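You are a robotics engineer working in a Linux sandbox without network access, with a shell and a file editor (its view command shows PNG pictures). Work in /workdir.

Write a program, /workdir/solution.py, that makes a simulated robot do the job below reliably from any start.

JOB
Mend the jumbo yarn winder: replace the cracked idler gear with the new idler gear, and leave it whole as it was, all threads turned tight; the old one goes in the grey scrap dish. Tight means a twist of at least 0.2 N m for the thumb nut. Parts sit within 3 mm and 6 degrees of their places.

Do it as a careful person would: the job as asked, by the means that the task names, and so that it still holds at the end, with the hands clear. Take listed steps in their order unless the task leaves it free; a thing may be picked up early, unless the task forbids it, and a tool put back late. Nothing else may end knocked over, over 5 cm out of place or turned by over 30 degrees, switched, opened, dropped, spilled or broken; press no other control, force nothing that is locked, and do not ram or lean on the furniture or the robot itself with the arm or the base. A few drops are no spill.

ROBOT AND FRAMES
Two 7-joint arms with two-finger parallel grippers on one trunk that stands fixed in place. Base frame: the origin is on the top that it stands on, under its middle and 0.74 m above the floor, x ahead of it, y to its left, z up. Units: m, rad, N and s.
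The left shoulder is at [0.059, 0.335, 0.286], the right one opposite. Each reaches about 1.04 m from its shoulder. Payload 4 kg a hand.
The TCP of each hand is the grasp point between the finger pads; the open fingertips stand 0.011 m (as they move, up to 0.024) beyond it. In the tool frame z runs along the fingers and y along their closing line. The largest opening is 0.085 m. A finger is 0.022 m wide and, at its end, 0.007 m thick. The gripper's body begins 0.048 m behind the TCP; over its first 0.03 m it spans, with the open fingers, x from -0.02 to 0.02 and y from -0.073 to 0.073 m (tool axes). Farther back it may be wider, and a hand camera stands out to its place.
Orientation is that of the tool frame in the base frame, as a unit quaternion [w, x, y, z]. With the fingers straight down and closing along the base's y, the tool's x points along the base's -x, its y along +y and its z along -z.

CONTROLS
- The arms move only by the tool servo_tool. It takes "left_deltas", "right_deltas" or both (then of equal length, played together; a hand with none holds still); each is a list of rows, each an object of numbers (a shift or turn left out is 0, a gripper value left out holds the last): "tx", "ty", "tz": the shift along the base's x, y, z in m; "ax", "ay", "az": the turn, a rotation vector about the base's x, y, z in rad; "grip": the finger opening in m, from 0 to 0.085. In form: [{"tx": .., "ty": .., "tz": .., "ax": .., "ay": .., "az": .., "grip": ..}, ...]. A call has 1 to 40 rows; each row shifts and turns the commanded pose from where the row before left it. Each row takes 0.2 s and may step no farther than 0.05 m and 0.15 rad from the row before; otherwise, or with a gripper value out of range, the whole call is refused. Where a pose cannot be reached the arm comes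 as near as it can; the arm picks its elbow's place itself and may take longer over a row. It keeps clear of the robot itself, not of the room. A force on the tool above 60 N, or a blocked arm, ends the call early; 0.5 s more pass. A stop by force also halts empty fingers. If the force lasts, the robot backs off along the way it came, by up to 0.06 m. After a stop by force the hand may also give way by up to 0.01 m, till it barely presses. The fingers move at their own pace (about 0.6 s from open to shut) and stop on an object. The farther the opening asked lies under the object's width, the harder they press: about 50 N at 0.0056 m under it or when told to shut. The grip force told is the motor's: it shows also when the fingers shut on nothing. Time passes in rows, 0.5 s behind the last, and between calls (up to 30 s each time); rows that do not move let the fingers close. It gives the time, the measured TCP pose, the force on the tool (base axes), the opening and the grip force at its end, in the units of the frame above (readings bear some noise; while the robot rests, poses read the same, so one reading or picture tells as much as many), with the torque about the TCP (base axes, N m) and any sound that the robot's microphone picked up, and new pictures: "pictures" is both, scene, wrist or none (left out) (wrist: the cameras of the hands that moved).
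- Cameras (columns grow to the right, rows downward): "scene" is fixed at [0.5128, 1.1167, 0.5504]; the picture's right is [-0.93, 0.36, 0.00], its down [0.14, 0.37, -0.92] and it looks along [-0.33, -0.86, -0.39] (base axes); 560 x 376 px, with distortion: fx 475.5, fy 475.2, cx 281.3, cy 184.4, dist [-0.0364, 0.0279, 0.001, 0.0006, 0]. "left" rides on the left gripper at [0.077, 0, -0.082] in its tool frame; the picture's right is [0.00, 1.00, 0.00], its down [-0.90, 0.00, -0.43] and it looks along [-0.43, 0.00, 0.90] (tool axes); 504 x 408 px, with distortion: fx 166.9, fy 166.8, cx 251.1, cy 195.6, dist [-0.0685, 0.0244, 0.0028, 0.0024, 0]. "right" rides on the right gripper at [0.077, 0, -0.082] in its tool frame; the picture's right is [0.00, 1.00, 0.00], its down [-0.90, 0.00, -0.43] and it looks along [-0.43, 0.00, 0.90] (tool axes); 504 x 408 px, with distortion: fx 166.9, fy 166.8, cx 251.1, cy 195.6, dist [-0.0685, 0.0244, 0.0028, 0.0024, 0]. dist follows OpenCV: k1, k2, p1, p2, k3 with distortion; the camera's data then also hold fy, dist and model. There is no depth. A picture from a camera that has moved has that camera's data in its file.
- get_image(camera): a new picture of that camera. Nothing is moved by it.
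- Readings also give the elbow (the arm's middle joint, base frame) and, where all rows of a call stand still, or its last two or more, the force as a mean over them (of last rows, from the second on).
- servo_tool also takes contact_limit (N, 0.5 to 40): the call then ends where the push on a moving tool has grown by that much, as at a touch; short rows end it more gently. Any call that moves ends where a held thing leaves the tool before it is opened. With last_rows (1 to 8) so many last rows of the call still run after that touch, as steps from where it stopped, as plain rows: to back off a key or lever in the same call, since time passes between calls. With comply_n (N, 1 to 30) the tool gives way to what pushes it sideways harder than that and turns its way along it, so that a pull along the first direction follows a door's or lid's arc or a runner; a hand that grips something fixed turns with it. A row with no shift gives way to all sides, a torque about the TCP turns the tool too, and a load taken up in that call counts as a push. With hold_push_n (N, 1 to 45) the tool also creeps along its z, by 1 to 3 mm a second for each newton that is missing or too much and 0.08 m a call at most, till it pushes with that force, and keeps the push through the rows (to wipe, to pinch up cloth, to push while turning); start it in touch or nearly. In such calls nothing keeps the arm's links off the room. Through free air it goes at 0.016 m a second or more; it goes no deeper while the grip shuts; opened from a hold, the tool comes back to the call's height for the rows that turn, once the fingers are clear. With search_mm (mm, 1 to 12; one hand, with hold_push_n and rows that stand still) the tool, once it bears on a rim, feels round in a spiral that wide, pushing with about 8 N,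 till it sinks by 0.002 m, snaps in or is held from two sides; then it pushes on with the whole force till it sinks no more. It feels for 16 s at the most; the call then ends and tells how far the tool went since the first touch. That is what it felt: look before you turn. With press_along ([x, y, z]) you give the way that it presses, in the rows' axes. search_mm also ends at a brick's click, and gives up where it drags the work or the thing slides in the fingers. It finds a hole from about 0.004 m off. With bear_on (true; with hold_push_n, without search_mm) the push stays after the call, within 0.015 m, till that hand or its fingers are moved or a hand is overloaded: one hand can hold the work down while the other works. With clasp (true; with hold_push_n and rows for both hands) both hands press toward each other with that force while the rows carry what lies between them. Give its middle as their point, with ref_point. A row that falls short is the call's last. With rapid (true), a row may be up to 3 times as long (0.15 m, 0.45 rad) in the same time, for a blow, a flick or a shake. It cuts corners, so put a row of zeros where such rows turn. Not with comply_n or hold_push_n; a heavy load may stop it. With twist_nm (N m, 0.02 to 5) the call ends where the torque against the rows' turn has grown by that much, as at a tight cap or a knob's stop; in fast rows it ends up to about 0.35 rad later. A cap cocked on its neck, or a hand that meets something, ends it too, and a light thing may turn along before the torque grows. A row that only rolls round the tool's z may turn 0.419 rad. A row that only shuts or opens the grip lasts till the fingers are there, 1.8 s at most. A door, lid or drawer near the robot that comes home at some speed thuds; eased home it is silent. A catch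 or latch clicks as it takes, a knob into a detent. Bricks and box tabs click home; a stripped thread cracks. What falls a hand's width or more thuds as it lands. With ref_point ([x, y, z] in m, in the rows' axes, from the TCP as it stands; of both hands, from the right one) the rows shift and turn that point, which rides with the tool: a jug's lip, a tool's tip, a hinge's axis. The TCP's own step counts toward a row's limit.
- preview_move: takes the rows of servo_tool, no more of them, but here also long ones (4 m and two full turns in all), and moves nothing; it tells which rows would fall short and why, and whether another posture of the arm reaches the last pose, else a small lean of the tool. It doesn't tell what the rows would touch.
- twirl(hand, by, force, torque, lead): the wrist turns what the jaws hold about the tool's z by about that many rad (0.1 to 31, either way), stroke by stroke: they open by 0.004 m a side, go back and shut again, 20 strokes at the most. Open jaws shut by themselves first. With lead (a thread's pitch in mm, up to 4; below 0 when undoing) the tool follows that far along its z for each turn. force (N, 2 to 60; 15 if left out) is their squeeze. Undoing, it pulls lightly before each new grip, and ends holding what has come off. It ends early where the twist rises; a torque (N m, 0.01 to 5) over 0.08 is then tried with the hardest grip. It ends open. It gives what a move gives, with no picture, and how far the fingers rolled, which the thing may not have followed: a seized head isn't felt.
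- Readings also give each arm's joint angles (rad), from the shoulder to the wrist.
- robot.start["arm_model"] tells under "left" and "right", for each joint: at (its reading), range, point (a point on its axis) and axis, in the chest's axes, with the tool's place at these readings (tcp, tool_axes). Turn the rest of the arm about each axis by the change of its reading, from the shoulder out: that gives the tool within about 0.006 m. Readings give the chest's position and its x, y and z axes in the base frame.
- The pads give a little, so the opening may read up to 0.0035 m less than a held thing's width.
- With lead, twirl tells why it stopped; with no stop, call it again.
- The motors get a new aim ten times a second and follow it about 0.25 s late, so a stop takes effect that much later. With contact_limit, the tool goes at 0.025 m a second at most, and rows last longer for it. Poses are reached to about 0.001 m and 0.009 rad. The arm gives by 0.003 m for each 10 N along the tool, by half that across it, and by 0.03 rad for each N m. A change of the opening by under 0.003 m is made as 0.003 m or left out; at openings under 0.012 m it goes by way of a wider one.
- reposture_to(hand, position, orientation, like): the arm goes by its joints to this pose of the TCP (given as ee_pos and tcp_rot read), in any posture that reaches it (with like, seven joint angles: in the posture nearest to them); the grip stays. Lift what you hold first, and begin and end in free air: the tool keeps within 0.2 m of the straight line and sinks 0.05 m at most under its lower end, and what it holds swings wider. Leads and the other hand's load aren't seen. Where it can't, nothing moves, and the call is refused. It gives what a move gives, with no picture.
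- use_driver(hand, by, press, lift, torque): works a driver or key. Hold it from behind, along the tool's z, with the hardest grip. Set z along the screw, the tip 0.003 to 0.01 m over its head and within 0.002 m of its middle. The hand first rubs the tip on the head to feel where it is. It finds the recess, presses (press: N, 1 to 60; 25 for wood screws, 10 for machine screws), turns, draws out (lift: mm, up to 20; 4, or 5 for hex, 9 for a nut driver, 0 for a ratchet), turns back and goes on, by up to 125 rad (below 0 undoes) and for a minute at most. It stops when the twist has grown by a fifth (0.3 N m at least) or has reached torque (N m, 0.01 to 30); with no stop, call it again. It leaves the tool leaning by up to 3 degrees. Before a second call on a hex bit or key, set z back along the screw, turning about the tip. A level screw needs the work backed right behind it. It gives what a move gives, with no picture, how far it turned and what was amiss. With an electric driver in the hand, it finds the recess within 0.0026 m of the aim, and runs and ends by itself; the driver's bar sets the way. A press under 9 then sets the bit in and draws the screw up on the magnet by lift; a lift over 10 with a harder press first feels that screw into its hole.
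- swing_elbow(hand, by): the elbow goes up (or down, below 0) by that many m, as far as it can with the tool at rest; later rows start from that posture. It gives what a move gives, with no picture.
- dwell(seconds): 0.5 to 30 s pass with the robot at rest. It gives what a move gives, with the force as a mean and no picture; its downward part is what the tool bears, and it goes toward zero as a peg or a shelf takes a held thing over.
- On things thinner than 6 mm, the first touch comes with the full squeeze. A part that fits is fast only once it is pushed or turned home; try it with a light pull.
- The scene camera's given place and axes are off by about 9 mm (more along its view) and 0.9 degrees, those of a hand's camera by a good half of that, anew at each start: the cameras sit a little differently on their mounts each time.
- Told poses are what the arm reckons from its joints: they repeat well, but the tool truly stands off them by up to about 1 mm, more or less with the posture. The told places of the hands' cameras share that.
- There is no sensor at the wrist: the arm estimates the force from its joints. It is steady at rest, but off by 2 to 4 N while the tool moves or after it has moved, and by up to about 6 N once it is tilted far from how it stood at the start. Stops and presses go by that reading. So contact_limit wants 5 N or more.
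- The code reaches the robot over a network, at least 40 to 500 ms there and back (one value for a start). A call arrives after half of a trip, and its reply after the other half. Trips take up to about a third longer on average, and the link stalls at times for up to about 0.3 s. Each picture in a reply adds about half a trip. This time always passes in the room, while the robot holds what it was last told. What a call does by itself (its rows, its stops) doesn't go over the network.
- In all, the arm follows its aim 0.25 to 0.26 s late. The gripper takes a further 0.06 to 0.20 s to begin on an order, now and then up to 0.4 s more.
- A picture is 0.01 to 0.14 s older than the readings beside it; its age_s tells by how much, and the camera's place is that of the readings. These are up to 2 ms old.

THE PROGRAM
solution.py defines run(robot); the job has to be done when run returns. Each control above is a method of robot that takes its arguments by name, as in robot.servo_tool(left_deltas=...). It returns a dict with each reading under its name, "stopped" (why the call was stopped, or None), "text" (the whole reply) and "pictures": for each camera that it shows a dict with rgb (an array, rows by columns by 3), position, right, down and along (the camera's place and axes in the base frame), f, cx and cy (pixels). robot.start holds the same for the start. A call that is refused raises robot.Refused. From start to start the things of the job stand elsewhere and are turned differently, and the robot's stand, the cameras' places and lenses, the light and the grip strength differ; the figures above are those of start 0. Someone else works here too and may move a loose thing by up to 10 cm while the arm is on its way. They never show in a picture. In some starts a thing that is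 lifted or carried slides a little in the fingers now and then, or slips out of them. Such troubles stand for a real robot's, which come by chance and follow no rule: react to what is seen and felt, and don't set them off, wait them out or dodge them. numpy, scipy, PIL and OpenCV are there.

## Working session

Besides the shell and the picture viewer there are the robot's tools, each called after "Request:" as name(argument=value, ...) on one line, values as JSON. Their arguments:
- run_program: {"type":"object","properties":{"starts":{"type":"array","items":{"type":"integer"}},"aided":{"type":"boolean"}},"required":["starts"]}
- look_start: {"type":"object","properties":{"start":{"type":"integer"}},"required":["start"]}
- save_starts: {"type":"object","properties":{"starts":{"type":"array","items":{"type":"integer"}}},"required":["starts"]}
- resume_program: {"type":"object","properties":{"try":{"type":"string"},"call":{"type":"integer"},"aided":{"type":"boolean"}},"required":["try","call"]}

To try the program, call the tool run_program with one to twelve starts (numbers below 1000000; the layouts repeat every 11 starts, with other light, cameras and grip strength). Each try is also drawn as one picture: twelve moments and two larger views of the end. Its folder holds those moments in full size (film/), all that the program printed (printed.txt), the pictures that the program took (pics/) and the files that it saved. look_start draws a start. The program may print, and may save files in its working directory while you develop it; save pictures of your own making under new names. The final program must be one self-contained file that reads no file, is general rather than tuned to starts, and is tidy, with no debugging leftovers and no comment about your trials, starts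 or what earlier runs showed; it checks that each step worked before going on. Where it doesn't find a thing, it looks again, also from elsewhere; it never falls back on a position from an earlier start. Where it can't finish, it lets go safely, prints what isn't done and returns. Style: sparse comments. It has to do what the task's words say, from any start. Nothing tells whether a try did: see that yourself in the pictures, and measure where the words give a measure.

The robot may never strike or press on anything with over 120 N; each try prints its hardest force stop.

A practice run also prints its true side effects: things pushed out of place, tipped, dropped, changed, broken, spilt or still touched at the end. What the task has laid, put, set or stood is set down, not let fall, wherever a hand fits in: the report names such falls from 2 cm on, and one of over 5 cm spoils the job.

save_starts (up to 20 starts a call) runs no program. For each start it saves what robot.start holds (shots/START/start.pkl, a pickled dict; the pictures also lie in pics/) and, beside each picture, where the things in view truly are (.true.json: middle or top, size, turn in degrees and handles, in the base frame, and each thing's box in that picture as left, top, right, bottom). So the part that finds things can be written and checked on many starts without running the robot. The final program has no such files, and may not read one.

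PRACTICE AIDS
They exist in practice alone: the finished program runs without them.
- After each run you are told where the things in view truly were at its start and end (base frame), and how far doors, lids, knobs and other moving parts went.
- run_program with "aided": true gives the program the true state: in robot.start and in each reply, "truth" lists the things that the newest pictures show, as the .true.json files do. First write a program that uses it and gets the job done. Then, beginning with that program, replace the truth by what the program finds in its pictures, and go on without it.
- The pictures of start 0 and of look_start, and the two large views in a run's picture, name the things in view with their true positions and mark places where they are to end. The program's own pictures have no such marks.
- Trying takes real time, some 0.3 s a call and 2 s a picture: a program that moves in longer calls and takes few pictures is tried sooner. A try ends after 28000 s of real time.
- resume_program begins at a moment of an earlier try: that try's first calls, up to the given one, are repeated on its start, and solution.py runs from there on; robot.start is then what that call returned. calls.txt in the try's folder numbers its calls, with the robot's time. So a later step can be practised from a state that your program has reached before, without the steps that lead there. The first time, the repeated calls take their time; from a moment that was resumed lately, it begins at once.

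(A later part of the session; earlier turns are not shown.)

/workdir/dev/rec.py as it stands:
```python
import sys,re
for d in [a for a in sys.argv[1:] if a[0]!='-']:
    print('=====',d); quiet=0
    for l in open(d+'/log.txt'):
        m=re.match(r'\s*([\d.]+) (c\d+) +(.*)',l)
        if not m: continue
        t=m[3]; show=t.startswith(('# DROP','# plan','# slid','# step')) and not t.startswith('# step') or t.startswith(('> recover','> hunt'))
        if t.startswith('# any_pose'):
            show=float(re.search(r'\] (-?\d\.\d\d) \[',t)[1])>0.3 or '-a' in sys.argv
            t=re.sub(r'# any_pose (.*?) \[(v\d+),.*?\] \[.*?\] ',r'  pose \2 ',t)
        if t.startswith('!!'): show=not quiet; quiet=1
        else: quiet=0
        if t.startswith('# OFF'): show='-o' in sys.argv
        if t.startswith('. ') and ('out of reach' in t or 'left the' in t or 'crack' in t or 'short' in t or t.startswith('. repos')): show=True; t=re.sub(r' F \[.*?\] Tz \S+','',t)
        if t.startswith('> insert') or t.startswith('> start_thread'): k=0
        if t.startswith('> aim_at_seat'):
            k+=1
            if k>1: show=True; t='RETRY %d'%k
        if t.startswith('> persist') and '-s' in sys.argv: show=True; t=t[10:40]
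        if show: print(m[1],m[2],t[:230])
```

```bash
cd /workdir && python3 dev/rec.py runs/027_start* | cut -c1-220 | head -200
```

```text
===== runs/027_start20
227.1 c94 # DROP thumb nut from (290.9 621.0 48.3 y-139.3 t0.3)
229.6 c96 > recover 
250.9 c105   pose v19 1.00 [0.2877 0.6053 0.031 ] tilt 119 TRUE d=[-1.3  0.7  5.3] y-146 t0
250.9 c105   pose v19 0.35 [0.1292 0.8824 0.0103] tilt 116 TRUE d=[-160.   277.8  -15.7] y-146 t0
250.9 c105   pose v19 1.05 [0.2882 0.606  0.0318] tilt 122 TRUE d=[-1.1  1.2  6.2] y-146 t0
284.9 c113   pose v23 1.06 [0.2895 0.604  0.0264] tilt 5 TRUE d=[ 0.4 -1.2 -0.1] y-146 t0
284.9 c113 # plan lean 0 pitch 5 width 27 land 0 strain 0.0
330.4 c135 # DROP thumb nut from (262.4 566.5 80.3 y-172.9 t0.2)
332.9 c137 > recover 
352.9 c146   pose v33 1.10 [0.2602 0.5549 0.0321] tilt 56 TRUE d=[-1.5 -0.4  2.8] y-145 t45
352.9 c146   pose v33 0.53 [0.0821 0.8757 0.0121] tilt 134 TRUE d=[-88.1 338.9 -55.5] y90 t0
352.9 c146   pose v33 0.51 [0.132  0.8732 0.0147] tilt 135 TRUE d=[-38.2 336.5 -53. ] y90 t0
352.9 c146   pose v33 0.41 [0.1954 0.8782 0.0099] tilt 135 TRUE d=[-66.4 323.6 -18.9] y-145 t45
352.9 c146   pose v33 1.05 [0.2608 0.5568 0.0331] tilt 164 TRUE d=[-1.3  1.7  4.5] y-145 t45
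385.7 c154   pose v37 1.04 [0.2608 0.5547 0.03  ] tilt 42 TRUE d=[-1.3 -0.7  0.7] y-145 t45
385.7 c154 !! plan_rescue Failed('the hand does not get at the thumb nut')
===== runs/027_start21
25.3 c9 > hunt scrap dish [0.467  0.1876 0.    ] [[ 0.467  -0.1824  0.015 ]
225.7 c96 # DROP thumb nut from (391.9 143.3 76.2 y132.8 t0.0)
227.6 c98 > recover 
248.0 c107   pose v20 1.00 [0.3565 0.1533 0.005 ] tilt 174 TRUE d=[ 0.4  1.2 -2.5] y29 t180
248.0 c107   pose v20 0.49 [0.2775 0.1399 0.0083] tilt 52 TRUE d=[-78.7 -12.3  -0.1] y29 t180
281.1 c115   pose v24 0.89 [0.3562 0.1531 0.0073] tilt 171 TRUE d=[ 0.   1.  -0.2] y29 t180
281.1 c115 # plan lean 2 pitch 171 width 27 land 170 strain 0.0
314.2 c128 !! park Lost()
314.2 c128 > recover 
333.9 c137   pose v31 1.07 [0.5102 0.375  0.004 ] tilt 179 TRUE d=[ 0.1  0.9 -3.5] y130 t180
333.9 c137   pose v31 0.56 [0.2723 0.2574 0.0339] tilt 89 TRUE d=[-248.   70.  -34.] y90 t0
333.9 c137   pose v31 0.45 [0.3084 0.2505 0.0257] tilt 121 TRUE d=[-211.1   63.7  -42.1] y90 t0
333.9 c137   pose v31 0.34 [0.3426 0.2009 0.0357] tilt 106 TRUE d=[-177.1   14.2  -32.2] y90 t0
333.9 c137   pose v31 1.04 [0.5097 0.3756 0.0096] tilt 171 TRUE d=[-0.5  1.5  2. ] y130 t180
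365.1 c145   pose v35 0.86 [0.5107 0.3745 0.0073] tilt 166 TRUE d=[ 0.6  0.4 -0.2] y130 t180
365.1 c145 # plan lean 5 pitch 161 width 27 land 105 strain 0.0
385.5 c154 # slid
394.2 c159 !! park Lost()
394.2 c159 > recover 
415.0 c168   pose v42 0.97 [0.5582 0.4207 0.0085] tilt 50 TRUE d=[ 0.4  0.9 -2.9] y-13 t45
415.0 c168   pose v42 0.40 [0.337  0.2545 0.0365] tilt 148 TRUE d=[-182.6   67.6  -31.3] y90 t0
415.0 c168   pose v42 0.40 [0.2685 0.2322 0.0458] tilt 134 TRUE d=[-251.8   44.9  -22. ] y90 t0
447.6 c176   pose v46 0.96 [0.5582 0.4209 0.0115] tilt 47 TRUE d=[0.3 1.1 0. ] y-13 t45
447.6 c176 # plan lean 10 pitch 37 width 27 land 0 strain 0.0
496.6 c199 # DROP thumb nut from (469.8 242.9 91.4 y155.9 t0.2)
499.0 c201 > recover 
519.4 c210   pose v56 0.57 [0.3065 0.1971 0.0395] tilt 28 TRUE d=[-213.5    9.8  -28.8] y90 t0
519.4 c210   pose v56 0.47 [0.2774 0.1385 0.005 ] tilt 59 TRUE d=[-242.7  -48.7  -63.4] y90 t0
554.0 c218   pose v60 0.56 [0.3043 0.1967 0.0355] tilt 130 TRUE d=[-215.5    9.3  -32.2] y90 t0
572.9 c226   pose v64 0.44 [0.2789 0.1407 0.0112] tilt 68 TRUE d=[-241.6  -46.5  -56.9] y90 t0
594.5 c234 !! plan_rescue Failed('the hand does not get at the thumb nut')
===== runs/027_start24
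227.9 c94 # DROP thumb nut from (241.4 623.5 96.5 y-100.6 t0.2)
230.4 c96 > recover 
251.3 c105   pose v19 1.09 [0.2445 0.6964 0.0113] tilt 50 TRUE d=[-0.4  0.1 -0. ] y-36 t46
251.3 c105   pose v19 0.52 [-0.0634  0.5532  0.0141] tilt 108 TRUE d=[-333.7   16.2  -53.6] y90 t0
286.0 c113   pose v23 0.87 [0.2445 0.6964 0.0118] tilt 45 TRUE d=[-0.4  0.   0.5] y-36 t46
286.0 c113 # plan lean 15 pitch 30 width 27 land 0 strain 0.0
332.8 c135 # DROP thumb nut from (196.6 626.7 163.2 y-65.5 t0.3)
335.2 c137 > recover 
355.2 c146   pose v33 0.97 [0.179  0.6228 0.0292] tilt 50 TRUE d=[ 0.2 -0.6 -0.1] y61 t45
355.2 c146   pose v33 0.42 [-0.0739  0.5923  0.0088] tilt 90 TRUE d=[-253.3  -30.9  -20.1] y61 t45
355.2 c146   pose v33 0.96 [0.1792 0.6223 0.0276] tilt 38 TRUE d=[ 0.4 -1.  -1.7] y61 t45
387.6 c154   pose v37 0.95 [0.1791 0.6223 0.0289] tilt 44 TRUE d=[ 0.5 -0.8 -0.2] y61 t45
387.6 c154 # plan lean 10 pitch 54 width 27 land 0 strain 0.1
435.6 c176 # DROP thumb nut from (198.3 588.7 115.6 y-125.7 t0.1)
438.1 c178 > recover 
459.3 c187   pose v47 1.08 [0.1002 0.5787 0.0087] tilt 24 TRUE d=[-2.1  0.9  0.4] y52 t0
459.3 c187   pose v47 0.42 [-0.0662  0.5905  0.0177] tilt 61 TRUE d=[-168.6   12.3    9.4] y52 t0
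492.6 c195   pose v51 0.92 [0.1007 0.5778 0.0094] tilt 21 TRUE d=[-1.3 -0.4  1. ] y52 t0
492.6 c195 !! plan_rescue Failed('the hand does not get at the thumb nut')
===== runs/027_start25
237.0 c94 # DROP thumb nut from (387.0 169.0 80.0 y174.5 t0.2)
239.7 c96 > recover 
261.3 c105   pose v19 1.15 [0.3311 0.1763 0.0078] tilt 8 TRUE d=[-0.8 -0.9 -0.6] y159 t0
261.3 c105   pose v19 0.55 [0.2416 0.1802 0.0106] tilt 174 TRUE d=[-90.6   3.1   3. ] y159 t0
296.1 c113   pose v23 1.07 [0.3317 0.1758 0.0088] tilt 20 TRUE d=[-0.4 -1.1  0.3] y159 t0
296.1 c113 # plan lean 7 pitch 24 width 27 land 0 strain 0.0
348.0 c135 # DROP thumb nut from (336.0 213.3 28.6 y145.7 t0.1)
350.7 c137 > recover 
372.6 c146   pose v33 1.11 [0.3393 0.2126 0.0071] tilt 11 TRUE d=[-0.6 -1.6 -1.3] y-79 t0
372.6 c146   pose v33 0.48 [0.3777 0.525  0.0149] tilt 128 TRUE d=[ 37.8 311.5   7. ] y-79 t0
372.6 c146   pose v33 0.41 [0.0888 0.5277 0.0139] tilt 93 TRUE d=[-251.5  313.4    5.8] y-79 t0
372.6 c146   pose v33 0.45 [0.1661 0.5248 0.0139] tilt 144 TRUE d=[-173.7  311.2    6.2] y-79 t0
372.6 c146   pose v33 0.47 [0.2124 0.5269 0.0122] tilt 130 TRUE d=[-127.7  313.2    4.6] y-79 t0
372.6 c146   pose v33 0.36 [0.1414 0.5281 0.0135] tilt 89 TRUE d=[-198.8  313.7    5.3] y-79 t0
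372.6 c146   pose v33 1.11 [0.3406 0.2136 0.0088] tilt 28 TRUE d=[ 0.9 -0.3  0.5] y-79 t0
407.0 c154   pose v37 0.99 [0.3397 0.213  0.0085] tilt 5 TRUE d=[-0.3 -0.8  0.1] y-79 t0
427.9 c162 # DROP thumb nut from (387.5 197.8 79.9 y162.3 t0.1)
430.5 c164 > recover 
453.2 c173   pose v43 1.05 [0.3808 0.213  0.0088] tilt 17 TRUE d=[-1.1 -1.9 -1.6] y-70 t19
453.2 c173   pose v43 0.52 [0.2447 0.1791 0.0136] tilt 84 TRUE d=[-137.7  -35.9    3.3] y-70 t19
453.2 c173   pose v43 1.09 [0.3804 0.2154 0.0097] tilt 31 TRUE d=[-1.3  0.6 -0.6] y-70 t19
483.2 c181   pose v47 0.97 [0.3813 0.2143 0.011 ] tilt 20 TRUE d=[-0.7 -0.8  0.5] y-70 t19
483.2 c181 # plan lean 0 pitch 20 width 27 land 0 strain 0.0
532.6 c203 # DROP winding head from (482.5 329.8 141.4 y114.8 t0.1)
535.2 c205 > recover 
585.3 c222   pose v61 0.32 [0.2888 0.1708 0.0759] tilt 147 TRUE d=[ 220.3 -456.3  743.7] y138 t49
693.5 c246   pose v73 0.31 [ 0.2393 -0.0182  0.0461] tilt 104 TRUE d=[ 183.6 -637.5  722.3] y138 t49
758.3 c262   pose v81 0.40 [0.6271 0.3581 0.0689] tilt 151 TRUE d=[ 572.9 -272.4  735.9] y138 t49
791.2 c270   pose v85 0.32 [ 0.231  -0.1727  0.0434] tilt 48 TRUE d=[ 176.3 -797.3  739.6] y138 t49
791.2 c270 !! locate Failed('the winding head was not found')
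===== runs/027_start27
27.3 c9 > hunt scrap dish [0.473  0.1806 0.    ] [[ 0.463  -0.1894  0.015 ]
71.7 c24 # slid
250.7 c96 # DROP thumb nut from (448.4 185.7 86.8 y162.5 t0.2)
252.9 c98 > recover 
275.6 c107   pose v20 0.94 [0.4512 0.1842 0.0691] tilt 24 TRUE d=[ 1.2 -2.   0.7] y93 t0
275.6 c107   pose v20 0.50 [0.2398 0.1953 0.0115] tilt 83 TRUE d=[-180.7    8.4  -56.5] y90 t0
275.6 c107   pose v20 0.46 [0.5137 0.4443 0.0816] tilt 54 TRUE d=[ 63.3 258.5  13.5] y93 t0
275.6 c107   pose v20 1.02 [0.4488 0.1845 0.0689] tilt 22 TRUE d=[-1.2 -1.7  0.5] y93 t0
309.7 c115   pose v24 0.93 [0.4495 0.1859 0.0679] tilt 6 TRUE d=[-0.4 -0.3 -0.6] y93 t0
309.7 c115 # plan lean 16 pitch 13 width 27 land 0 strain 0.0
358.9 c137 # DROP thumb nut from (481.8 187.0 87.3 y163.8 t0.2)
361.7 c139 > recover 
384.5 c148   pose v34 0.92 [0.489  0.1863 0.0684] tilt 32 TRUE d=[2.3 0.5 0.1] y113 t0
384.5 c148   pose v34 0.55 [0.2396 0.1966 0.0117] tilt 156 TRUE d=[-180.2    9.5  -55.9] y90 t0
384.5 c148   pose v34 0.94 [0.4876 0.1863 0.0736] tilt 161 TRUE d=[0.4 0.3 6.1] y113 t0
417.9 c156   pose v38 0.84 [0.4873 0.1859 0.0677] tilt 4 TRUE d=[ 0.4 -0.3 -0.7] y113 t0
417.9 c156 # plan lean 0 pitch 4 width 27 land 0 strain 0.0
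471.3 c178 # DROP thumb nut from (483.9 179.6 79.8 y160.8 t0.2)
473.5 c180 > recover 
496.1 c189   pose v48 0.60 [0.4952 0.1823 0.0714] tilt 68 TRUE d=[-0.6 -0.3  0.2] y-141 t46
496.1 c189   pose v48 0.53 [0.2385 0.195  0.0101] tilt 120 TRUE d=[-181.3    7.6  -57.8] y90 t0
496.1 c189   pose v48 0.43 [0.5138 0.4305 0.1016] tilt 68 TRUE d=[ 18.  247.8  30.3] y-141 t46
496.1 c189   pose v48 0.40 [0.4932 0.1804 0.0719] tilt 28 TRUE d=[-2.8 -2.7  0.4] y-141 t46
530.2 c197   pose v52 0.70 [0.4957 0.1826 0.0721] tilt 53 TRUE d=[-0.1 -0.1  1. ] y-141 t46
552.7 c205   pose v56 0.40 [0.2383 0.1962 0.0109] tilt 177 TRUE d=[-181.6    9.1  -56.7] y90 t0
552.7 c205 # plan lean 10 pitch 43 width 27 land 0 strain 0.0
592.3 c221 !! confirm Lost()
592.3 c221 > recover 
614.9 c230   pose v65 0.98 [0.546  0.4614 0.0424] tilt 2 TRUE d=[ 0.5  0.6 -1.5] y140 t0
614.9 c230   pose v65 0.92 [0.5463 0.4613 0.0423] tilt 2 TRUE d=[-0.1 -1.1 -1.6] y140 t0
650.3 c238   pose v69 0.98 [0.5458 0.4615 0.0425] tilt 1 TRUE d=[ 0.1  0.3 -1.4] y140 t0
671.9 c246 # DROP winding head from (509.7 345.7 49.6 y125.4 t0.1)
674.6 c248 > recover 
695.5 c257   pose v75 0.98 [0.464  0.4317 0.0388] tilt 100 TRUE d=[ 0.3 -0.6 -0.8] y-26 t99
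731.7 c265   pose v79 0.90 [0.4639 0.4317 0.039 ] tilt 100 TRUE d=[-0.2 -0.7 -0.7] y-26 t99
731.7 c265 # plan lean 45 pitch 55 width 32 land 0 strain 0.0
763.9 c275 # slid
793.2 c288 # DROP winding head from (481.8 268.1 91.2 y105.0 t0.2)
796.0 c290 > recover 
816.7 c299   pose v89 0.83 [0.2766 0.3576 0.0393] tilt 101 TRUE d=[3.8 9.5 5.5] y60 t113
854.4 c307   pose v93 0.95 [0.2772 0.3585 0.04  ] tilt 113 TRUE d=[-0.2  0.6  0.9] y60 t113
854.4 c307 # plan lean 0 pitch 113 width 32 land 88 strain 3.0
890.8 c319 . servo 14 {'contact_limit': 6} (341.0 389.6 73.8 y109.7 t26.1) w0.0 g35 q [-1.09, 0.7, -0.71, 2.14, 0.08, 0.67, -1.57] ez0.61 stopped in row 5 (left hand): the held thing left the tool; the commanded pose is 
890.8 c319 !! ease Lost()
890.8 c319 > recover 
912.3 c328   pose v100 0.95 [0.3274 0.4138 0.0398] tilt 109 TRUE d=[0.7 0.3 2.6] y10 t113
912.3 c328   pose v100 0.95 [0.3274 0.4138 0.04  ] tilt 109 TRUE d=[0.8 0.3 2.7] y10 t113
947.7 c336   pose v104 0.88 [0.3275 0.4134 0.0393] tilt 111 TRUE d=[0.6 0.2 1.2] y10 t113
947.7 c336 # plan lean 15 pitch 96 width 32 land 88 strain 0.0
985.3 c349 !! park Lost()
985.3 c349 > recover 
1007.1 c358   pose v111 0.99 [0.5301 0.4095 0.0392] tilt 110 TRUE d=[-0.3  0.5 -0.5] y25 t108
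1007.1 c358   pose v111 0.33 [0.2779 0.1878 0.0749] tilt 150 TRUE d=[-261.8 -196.5   25.3] y25 t108
1007.1 c358   pose v111 0.98 [0.53   0.4098 0.0393] tilt 107 TRUE d=[0.2 0.5 1.1] y25 t108
1036.0 c366   pose v115 0.93 [0.5302 0.4097 0.0396] tilt 108 TRUE d=[0.  0.5 0.7] y25 t108
1036.0 c366 # plan lean 45 pitch 64 width 32 land 6 strain 0.0
1072.2 c379 !! park Lost()
1072.2 c379 > recover 
1094.5 c388   pose v122 1.00 [0.4961 0.4122 0.0426] tilt 0 TRUE d=[-0.5  0.5 -1.3] y-4 t0
1094.5 c388   pose v122 0.92 [0.4954 0.4116 0.043 ] tilt 13 TRUE d=[ 3.5  5.3 -1.8] y-4 t0
1129.1 c396   pose v126 0.99 [0.4962 0.4121 0.0429] tilt 1 TRUE d=[-0.2  0.4 -0.9] y-4 t0
===== runs/027_start28
50.5 c15 . repos 0 {'position': [0.2131, 0.6148, 0.3607], 'orientation': [-0.002000019000270431, 0.6220059090842046, 0.7830074386060003, 0.002000019000270755], 'like': [-1.0657270333608289, -0.0, 0.0, 1.686, 0.0, 1.45, -
227.3 c96 # DROP thumb nut from (175.5 593.0 121.2 y-170.1 t0.3)
229.6 c98 > recover 
249.0 c107   pose v19 1.00 [0.092  0.5441 0.0064] tilt 172 TRUE d=[-78.2   7.  -61.2] y90 t0
249.0 c107   pose v19 0.51 [-0.0435  0.6407  0.0106] tilt 94 TRUE d=[-214.   103.5  -57.4] y90 t0
283.0 c115   pose v23 0.81 [0.0922 0.5433 0.0086] tilt 160 TRUE d=[-78.1   6.  -59.1] y90 t0
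283.0 c115 # plan lean 15 pitch 145 width 27 land 100 strain 0.1
313.9 c128 !! park Lost()
313.9 c128 > recover 
334.4 c137   pose v30 1.05 [0.1001 0.819  0.0065] tilt 168 TRUE d=[ 0.1  0.9 -1.1] y54 t180
334.4 c137   pose v30 0.55 [-0.0458  0.6428  0.0103] tilt 68 TRUE d=[-146.3 -175.4    2.2] y54 t180
334.4 c137   pose v30 1.14 [0.1002 0.8188 0.008 ] tilt 173 TRUE d=[-0.   0.8  0.4] y54 t180
364.3 c145   pose v34 0.85 [0.1013 0.8178 0.0081] tilt 168 TRUE d=[ 1.2 -0.4  0.5] y54 t180
364.3 c145 # plan lean 40 pitch 128 width 27 land 95 strain 0.0
387.4 c152 # plan lean 40 pitch 128 width 27 land 95 strain 0.0
390.8 c154 !! confirm Lost()
390.8 c154 > recover 
411.6 c163   pose v40 1.11 [0.1402 0.7795 0.0076] tilt 179 TRUE d=[ 18.  -17.6  -0. ] y49 t180
411.6 c163   pose v40 0.63 [-0.0466  0.6395  0.0073] tilt 175 TRUE d=[-168.8 -157.6   -0.2] y49 t180
411.6 c163   pose v40 0.34 [-0.0925  0.6503  0.0111] tilt 147 TRUE d=[-214.4 -146.5    3.5] y49 t180
411.6 c163   pose v40 0.37 [-0.0554  0.5594  0.01  ] tilt 98 TRUE d=[-225.8   22.3  -57.8] y90 t0
444.2 c171   pose v44 0.99 [0.1399 0.7788 0.0082] tilt 177 TRUE d=[ 17.7 -18.3   0.6] y49 t180
444.2 c171 # plan lean 40 pitch 137 width 27 land 105 strain 0.0
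478.8 c184 !! park Lost()
478.8 c184 > recover 
498.4 c193   pose v51 0.83 [0.101  0.8019 0.0138] tilt 153 TRUE d=[4.3 0.6 3.1] y-14 t46
498.4 c193   pose v51 0.54 [-0.0458  0.6428  0.0116] tilt 173 TRUE d=[-143.  -158.3    1.1] y-14 t46
498.4 c193   pose v51 0.55 [0.3801 0.7003 0.0114] tilt 121 TRUE d=[ 283.5 -100.6    0.5] y-14 t46
498.4 c193   pose v51 0.58 [0.3768 0.8558 0.0145] tilt 126 TRUE d=[280.2  55.    3.6] y-14 t46
531.4 c201   pose v55 0.88 [0.0973 0.8011 0.0112] tilt 47 TRUE d=[-0.1 -0.2  0.1] y-14 t46
531.4 c201 # plan lean 10 pitch 37 width 27 land 0 strain 0.0
578.2 c223 # DROP thumb nut from (256.4 569.7 91.3 y154.1 t0.3)
580.5 c225 > recover 
598.7 c234   pose v65 1.00 [0.2789 0.6821 0.0253] tilt 175 TRUE d=[-0.2  1.  -0.2] y134 t180
598.7 c234   pose v65 0.58 [-0.0411  0.6399  0.0122] tilt 110 TRUE d=[-211.5  102.7  -55.7] y90 t0
598.7 c234   pose v65 0.37 [-0.057   0.5948  0.0041] tilt 168 TRUE d=[-227.2   57.7  -63.5] y90 t0
598.7 c234   pose v65 0.54 [-0.0516  0.5084  0.0193] tilt 145 TRUE d=[-221.7  -28.7  -48.2] y90 t0Exception ignored on flushing sys.stdout:
BrokenPipeError: [Errno 32] Broken pipe
```

```bash
cd /workdir && sed -n 285,390p src/e_job.py
```

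```text
        rim = view.outline(part.shape, view.tool @ before)[0]

        def drift(hold):
            now, then = (view.project(apply(view.tool @ T, rim)) for T in (hold, before))
            return norm(now - then, axis=1).mean()

        self.hold, share = self.fit_held(view, before)
        guesses = [view.tool @ PADS @ pose((0, 0, z), (0, pitch, 0)) @ inv(PADS) @ before
                   for z in np.arange(-0.003, 0.013, 0.003) for pitch in np.radians(np.arange(-24, 25, 6))]
        guess = search(part.shape, [view], guesses, self.things(part), span=0.005, gap=1.5)[1]
        if guess is not None:
            hold, loose_share = self.fit_held(view, inv(view.tool) @ guess, loose=True)
            if loose_share > share + 0.15 and drift(hold) > 3:
                self.hold = hold
        self.slid |= drift(self.hold) > 1.4
        part.T = view.tool @ self.hold
        return view

    # ---- picking and placing

    def grasps(self, part):
        """The tool's poses in the part's frame, each side's from upright to ever more leaning."""
        for yaw in (np.pi, 0):
            yield [upright(*part.grasp, yaw) @ pose((0, 0, 0.024), (0, lean, 0)) @ flat(z=-0.024 - 0.011 * abs(lean))
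                   for lean in sorted(np.radians(np.arange(-40, 41)), key=abs)]

    def suits_seat(self, part, G):
        if norm(G[:3, 3] - part.grasp) > 0.004 or lean_of(G) > (0.01 if part in self.nuts else 0.1):
            return False
        tool = self.frame.T @ part.seat @ G
        return part in self.nuts or (self.arm.reaches(tool) and abs(self.arm.twist(tool)) < 2.65)

    def plan_grasp(self, part):
        """The best way to take an upright part: its price, the tool's pose in the part's frame, and the width."""
        arm, body, options = self.arm, hand_cloud(part.width + 0.014), []
        terrain = self.bench.terrain(self.things(part), 0.005)
        for k in range(1 if part.seated else part.folds):
            T = part.T @ flat(yaw=2 * np.pi * k / part.folds)
            for side, leanings in enumerate(self.grasps(part)):
                usable = [G for G in leanings if arm.reaches(T @ G)]
                fitting = next((G for G in usable if self.suits_seat(part, G)), None)
                for G in usable[:1] if fitting is None else [fitting]:
                    twist = abs(arm.twist(T @ G))
                    clearance = 1 if part.seated else self.bench.clearance(terrain, apply(T @ G, body), table=False)
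                    cost = (2 * (fitting is None) + 3 * lean_of(G) + 0.5 * side + 0.1 * twist
                            + 20 * max(0, twist - 2.65))
                    if clearance > 0.002:
                        options.append((cost, T, G))
        if not options:
            return self.plan_rescue(part)
        _, part.T, G = min(options, key=lambda option: option[0])
        return G, part.width

    def plan_rescue(self, part):
        """The grasp of a part that lies anyhow from which it can be set down most nearly upright, and its width."""
        terrain, options = self.bench.terrain(self.things(), 0.0025, zoom=4), []
        for waist, width in part.waists:
            body = hand_cloud(width + 0.014) + (fingertip(width) - fingertip(width + 0.014)) * UP
            for G, cover in waist_grasps(part, waist, width):
                tool = part.T @ G
                if cover > 0.15 and (clearance := self.bench.clearance(terrain, apply(tool, body))) > 0.0008:
                    cost = (landing(part, G, body)[0] + 0.5 * lean_of(tool) ** 2 + self.arm.strain(tool)
                            + 2 * abs(tool[2, 1]) - 1.5 * cover - 50 * min(clearance, 0.004))
                    options.append((cost, G, width))
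        cost, G, width = min(options, key=lambda option: option[0], default=(np.inf, None, None))
        if np.isinf(cost):
            raise Failed(f'the hand does not get at the {part.name}')
        return G, width

    def take_hold(self, part, hold):
        self.held, self.hold, self.width, self.slid = part, hold, self.arm.opening, False
        self.hold = self.fit_held(self.arm.look(), hold)[0]

    def pick(self, part, plan):
        """Take a part as planned and lift it free; gives the grasp."""
        for _ in range(6):
            G, width = plan(part)
            opening = width + (0.026 if part is self.head and lean_of(G) < 0.2 else 0.014)
            self.travel(raised(part.T @ G, HOVER), opening)
            self.confirm(part)
            self.move(raised(part.T @ G, 0.04))
            if self.ease(part.T @ G) < 0.002:
                self.arm.grip(0)
                if abs(self.arm.opening - width) < 0.003:
                    self.take_hold(part, inv(G))
                    on_winder = part.seated or apply(part.T, part.cloud)[:, 2].min() > 0.01
                    if self.ease(raised(self.arm.aim, part.rise + 0.005 if on_winder else 0.01), 0.003, 20) > 0.003:
                        raise Failed(f'the {part.name} does not come off')
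                    part.seated = False
                    return G
                self.arm.grip(opening)
            self.move(raised(self.arm.aim, HOVER), step=0.01)
        raise Failed(f'the {part.name} could not be gripped')

    def free_spot(self, part, rest, radius):
        """A bare place on the table for the held part: in easy reach, near the winder, with room for the hand."""
        arm, bench, others = self.arm, self.bench, self.things(part)
        tops = np.maximum(bench.heights(others), bench.clutter)
        loose = bench.heights([thing for thing in (self.dish, *self.parts) if thing in others and not thing.seated])
        margins = ((~bench.top, 0.05), (tops > 0, 0.025), (tops > 0.1, 0.06),
                   (loose > 0, 0.09 if part is self.head else 0.045))
        lack = sum(np.maximum(0, radius + margin - bench.room(blocked)) for blocked, margin in margins)
        out = norm((bench.grid - arm.shoulder)[..., :2], axis=-1)
        cost = 20 * (lack + np.maximum(0, np.abs(out - 0.45) - 0.17)) + norm(bench.grid - self.frame.T[:3, 3], axis=-1)
        cost[~bench.top | (tops > 0) | (bench.grid[..., 0] < 0.05)] = np.inf
        terrain, body, options = bench.terrain(others, 0.01), hand_cloud(self.width + 0.02), []
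```

```bash
cd /workdir && cat src/a_geom.py src/b_models.py
```

```text
"""Replace the cracked idler gear of the jumbo yarn winder."""
from contextlib import suppress
from copy import copy
from itertools import product

import cv2
import numpy as np
from scipy.spatial import ConvexHull
from scipy.spatial.transform import Rotation

UP = np.array([0.0, 0.0, 1.0])


class Failed(Exception):
    pass


class Lost(Exception):
    pass


class Slid(Exception):
    pass


# ---------------------------------------------------------------- poses

def pose(shift=(0, 0, 0), turn=(0, 0, 0)):
    T = np.eye(4)
    T[:3, :3] = Rotation.from_rotvec(turn).as_matrix()
    T[:3, 3] = shift
    return T


def flat(x=0.0, y=0.0, z=0.0, yaw=0.0):
    return pose((x, y, z), (0, 0, yaw))


def apply(T, points):
    return np.asarray(points, float) @ T[:3, :3].T + T[:3, 3]


def rotvec(T):
    return Rotation.from_matrix(T[:3, :3]).as_rotvec()


def yaw_of(T):
    return np.arctan2(T[1, 0], T[0, 0])


def tilt_of(T):
    return np.arccos(np.clip(T[2, 2], -1, 1))


def apart(A, B):
    return norm(A[:3, 3] - B[:3, 3])


def wrap(angle, period=2 * np.pi):
    return (angle + period / 2) % period - period / 2


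def heading(angle):
    return np.array([np.cos(angle), np.sin(angle), 0.0])


def unit(v):
    return v / np.maximum(np.linalg.norm(v, axis=-1, keepdims=True), 1e-12)


inv, norm = np.linalg.inv, np.linalg.norm


# ---------------------------------------------------------------- shapes

def drum(radius, z0, z1, x=0.0, y=0.0, top=None, sides=24):
    a = np.arange(sides) * 2 * np.pi / sides
    return np.array([(x + r * np.cos(t), y + r * np.sin(t), z)
                     for r, z in ((radius, z0), (top or radius, z1)) for t in a])


def slab(x0, x1, y0, y1, z0, z1, corner=0.0):
    return np.vstack([drum(corner, z0, z1, x, y, sides=16)
                      for x in (x0 + corner, x1 - corner) for y in (y0 + corner, y1 - corner)])


def cog(count, root, tip, z0, z1, paint, flank=(0.0021, 0.0019, 0.0008)):
    edge = zip((root - 0.001, (root + tip) / 2, tip), flank)
    tooth = np.array([(r, s * w, z) for r, w in edge for s in (-1, 1) for z in (z0, z1)])
    teeth = [apply(flat(yaw=2 * np.pi * k / count), tooth) for k in range(count)]
    return [(solid, paint) for solid in teeth + [drum(root, z0, z1, sides=2 * count)]]


class Shape:
    """A rigid thing as a union of convex, painted solids."""

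    def __init__(self, solids):
        self.solids = solids
        self.paints = np.array([paint for _, paint in solids])
        self.corners = np.vstack([points for points, _ in solids])
        planes, ends, sides, owner = [], [], [], []
        for k, (points, _) in enumerate(solids):
            hull = ConvexHull(points)
            planes.append(np.unique(hull.equations.round(7), axis=0))
            for j in range(3):
                other = hull.neighbors[:, j]
                sharp = (other > np.arange(len(other))) & (norm(hull.equations - hull.equations[other], axis=1) > 1e-6)
                ends.append(points[np.delete(hull.simplices, j, 1)][sharp])
                sides.append(np.stack([hull.equations, hull.equations[other]], 1)[sharp])
                owner += [k] * sharp.sum()
        self.first = np.cumsum([0] + [len(p) for p in planes[:-1]])
        self.planes, self.ends, self.sides = np.vstack(planes), np.vstack(ends), np.vstack(sides)
        self.owner = np.array(owner)

    def cloud(self):
        """Points spread over the solids, close enough to test them against a map of heights."""
        middles = np.array([points.mean(0) for points, _ in self.solids])[self.owner]
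        rims = np.linspace(self.ends[:, 0], self.ends[:, 1], 8)
        points = np.vstack([*rims, *((rims + middles) / 2)])
        kept = np.unique((points / 0.006).round(), axis=0, return_index=True)[1]
        return np.unique(np.vstack([points[kept], self.corners]), axis=0)

    def distance(self, points):
        """About how far the nearest of the points lies outside; below zero inside."""
        return np.maximum.reduceat(points @ self.planes[:, :3].T + self.planes[:, 3], self.first, 1).min()

    def crossings(self, eye, points, margin):
        """Per ray and solid: whether it is hit, and the share of the way to the point at which it is entered."""
        height = self.planes @ np.r_[eye, 1] - margin
        rate = (points - eye) @ self.planes[:, :3].T
        share = -height / np.where(np.abs(rate) < 1e-12, 1e-12, rate)
        enter = np.maximum.reduceat(np.where(rate < -1e-12, share, 0), self.first, 1)
        leave = np.minimum.reduceat(np.where(rate < -1e-12, np.inf, share), self.first, 1)
        return enter < leave, enter

    def silhouette(self, eye, spacing):
        """Points on the rims of the solids as seen from eye, with their outward ways and solids."""
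        facing = self.sides @ np.r_[eye, 1] > 0
        rim = np.flatnonzero(facing[:, 0] != facing[:, 1])
        a, b = self.ends[rim, 0], self.ends[rim, 1]
        out = np.cross(unit(a - eye), b - a)
        run = np.r_[0, np.cumsum(norm(out, axis=1))]
        at = np.arange(spacing / 2, run[-1], spacing)
        k = np.searchsorted(run, at) - 1
        out = unit(out) * np.sign((out * self.sides[rim, :, :3].sum(1)).sum(1))[:, None]
        share = (at - run[k]) / (run[k + 1] - run[k])
        return a[k] + share[:, None] * (b - a)[k], out[k], self.owner[rim[k]]


class Thing:
    """A shape at the pose T. It looks the same after 1 / folds of a turn."""

    def __init__(self, name, shape, T=None, folds=1):
        self.name, self.shape, self.T, self.folds = name, shape, T, folds
        self.paint = shape.paints[0]
        self.radius = norm(shape.corners[:, :2], axis=1).max()
        self.height = shape.corners[:, 2].max()
        self.seated = False

    def at(self, T):
        twin = copy(self)
        twin.T = T
        return twin


class Part(Thing):
    """A thing to be handled.

    Upright, the TCP takes it at grasp (in its own frame), the jaws closing along its y on width. Lying otherwise, it
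    is taken across a waist: a frame and the width along its y. It is free of the winder once it is rise above its
    seat. The rough shape leaves out what is too fine to search for."""

    def __init__(self, name, shape, seat, folds, grasp, width, rise, waists, rough=None, is_round=True):
        super().__init__(name, shape, folds=folds)
        self.seat, self.grasp, self.width, self.rise = seat, grasp, width, rise
        self.waists, self.rough, self.is_round = waists, rough or shape, is_round
        self.cloud = shape.cloud()
        self.middle = self.cloud.mean(0)
        self.size = norm(self.cloud - self.middle, axis=1).max()


# ---------------------------------------------------------------- the winder, about its idler pin, x toward the spindle

# Mean and spread of log(red / green), log(blue / green) and log(green), with the table as the reference.
PAINTS = {name: np.float32(tone) for name, tone in {
    'table': ((-0.12, -0.28, 4.9), (0.05, 0.055, 0.6)),
    'green': ((-0.65, -0.55, 4.6), (0.22, 0.2, 0.6)),
    'white': ((0.03, -0.12, 5.4), (0.04, 0.08, 0.3)),
    'grey': ((0.07, -0.06, 4.8), (0.045, 0.05, 0.4)),
    'wood': ((0.24, -0.5, 5.15), (0.08, 0.15, 0.35)),
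    'brown': ((0.45, -0.35, 4.25), (0.14, 0.12, 0.4)),
    'brass': ((0.35, -1.1, 4.3), (0.18, 0.35, 0.5)),
    'yellow': ((0.15, -1.1, 5.0), (0.08, 0.3, 0.4)),
    'dark': ((0.1, -0.12, 3.9), (0.1, 0.12, 0.45)),
}.items()}
ANY_WAY = (0.01,) * 3 + (0.3,) * 3
MOUNT_SLACK = np.array([0.004] * 3 + [0.008] * 3)

STUDS = (-0.05, 0.05)
BASE = [(slab(-0.1816, 0.148, -0.0747, 0.0747, 0.0015, 0.0176, 0.02), 'wood')]
FRAME = Shape(BASE + [(drum(0.0054, 0.0176, 0.0202, x, y, sides=12), 'dark')
                      for x in (-0.165, 0.1082) for y in (-0.058, 0.058)]
              + [(drum(0.0093, 0.0176, 0.05, 0, y), 'wood') for y in STUDS]
              + [(drum(0.003, 0.05, 0.068, 0, y, sides=8), 'plain') for y in STUDS]
              + [(drum(0.0103, 0.0176, 0.0205), 'dark'), (drum(0.004, 0.02, 0.059, sides=8), 'plain'),
                 (drum(0.004, 0.018, 0.155, 0.13, 0.05, top=0.008, sides=8), 'plain')])
CRANK = Shape(cog(30, 0.0546, 0.063, 0.022, 0.034, 'white')
              + [(drum(0.0075, 0.0446, 0.0584), 'dark'), (drum(0.011, 0.035, 0.087, -0.042, sides=8), 'plain')])
SPINDLE = Shape(cog(10, 0.015, 0.0232, 0.022, 0.034, 'white')
                + [(drum(0.01, 0.035, 0.063, top=0.008), 'plain'),
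                   (slab(-0.005, 0.005, -0.005, 0.005, 0.063, 0.079), 'plain')])
BRIDGE = Shape([(slab(-0.0147, 0.0147, -0.0638, 0.0638, 0.0003, 0.0102, 0.006), 'brown'),
                (slab(0, 0.0632, -0.0147, 0.0147, 0.0003, 0.0102, 0.006), 'brown')])
NUT = Shape([(drum(0.0129, 0.007, 0.016), 'brass'), (drum(0.008, 0, 0.007), 'brass')])
CONE = pose((0.0007, 0, 0.0324), (0, 0.2, 0))
HEAD = Shape([(drum(0.0217, 0.0005, 0.03), 'wood'), (apply(CONE, drum(0.0468, 0, 0.0035, sides=40)), 'wood'),
              (apply(CONE, drum(0.0183, 0.0035, 0.0893, top=0.0132)), 'wood')])
DISH_FLOOR, DISH_BLOCK = 0.003, slab(-0.055, 0.055, -0.055, 0.055, 0, 0.022, 0.012)
DISH_WALLS = slab(0.052, 0.055, -0.044, 0.044, 0, 0.022), DISH_BLOCK[(DISH_BLOCK[:, :2] > 0.042).all(1)]
DISH = Shape([(DISH_BLOCK * (1, 1, DISH_FLOOR / 0.022), 'grey')]
             + [(apply(flat(yaw=k * np.pi / 2), wall), 'grey') for wall in DISH_WALLS for k in range(4)])

CRANK_SEAT, SPINDLE_SEAT = flat(-0.0866), flat(0.0466, yaw=np.pi / 10)
GEAR_SEAT, BRIDGE_SEAT, HEAD_SEAT = flat(z=0.021), flat(z=0.05), SPINDLE_SEAT @ flat(z=0.063)
NUT_SEATS = [flat(0, y, 0.06) for y in STUDS]


def joined(*placed):
    return Shape([(apply(T, points), paint) for shape, T in placed for points, paint in shape.solids])


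SKETCH = joined((Shape(BASE), flat()), (Shape([(drum(0.059, 0.021, 0.035), 'white')]), CRANK_SEAT),
                (BRIDGE, BRIDGE_SEAT), (HEAD, HEAD_SEAT))


def winding_head():
    waists = [(CONE @ flat(z=0.045), 0.032), (CONE @ flat(z=0.07), 0.029), (flat(z=0.014), 0.0434)]
    return Part('winding head', HEAD, HEAD_SEAT, 1, (0.0155, 0, 0.087), 0.0325, 0.016, waists)


def thumb_nut(seat):
    return Part('thumb nut', NUT, seat, 16, (0, 0, 0.0275), 0.027, 0.008, [(flat(z=0.0115), 0.027)])


def gear_bridge():
    waists = [(flat(x, y, 0.0052, np.pi / 2 * (y != 0)), 0.03) for x, y in ((0.034, 0), (0, 0.036), (0, -0.036))]
    return Part('gear bridge', BRIDGE, BRIDGE_SEAT, 1, (0.031, 0, 0.0255), 0.03, 0.029, waists, is_round=False)


def idler_gear(name, paint):
    hub = [(drum(0.0114, 0.01, 0.0285), paint)]
    shape, rough = cog(13, 0.021, 0.0291, 0.0014, 0.012, paint), [(drum(0.026, 0.0014, 0.012), paint)]
    waists = [(flat(z=0.0067), 0.0575), (flat(z=0.021), 0.0236)]
    return Part(name, Shape(shape + hub), GEAR_SEAT, 13, (0, 0, 0.041), 0.0236, 0.038, waists, Shape(rough + hub))


def fingertip(opening):
    return np.interp(opening, (0.018, 0.04, 0.06, 0.085), (0.0244, 0.0226, 0.0191, 0.0109))


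def gripper(opening):
    tip, y = fingertip(opening), opening / 2
    finger = np.vstack([slab(-0.0115, 0.0115, y, y + 0.008, tip - 0.001, tip),
                        slab(-0.0115, 0.0115, y, y + 0.015, tip - 0.038, tip - 0.018)])
    link = np.vstack([slab(-0.015, 0.015, y, y + 0.022, tip - 0.05, tip - 0.036),
                      slab(-0.021, 0.021, 0.012, 0.073, -0.09, -0.055)])
    body = np.vstack([slab(-0.02, 0.02, -0.04, 0.04, -0.06, -0.048), drum(0.04, -0.12, -0.08, sides=12)])
    return Shape([(points * (1, side, 1), 'dark') for points in (finger, link) for side in (1, -1)] + [(body, 'dark')])


def hand_cloud(opening):
    camera = slab(0.055, 0.108, -0.022, 0.022, -0.12, -0.068)
    return Shape(gripper(opening).solids + [(camera, 'dark'), (drum(0.06, -0.3, -0.13, sides=12), 'white')]).cloud()
```

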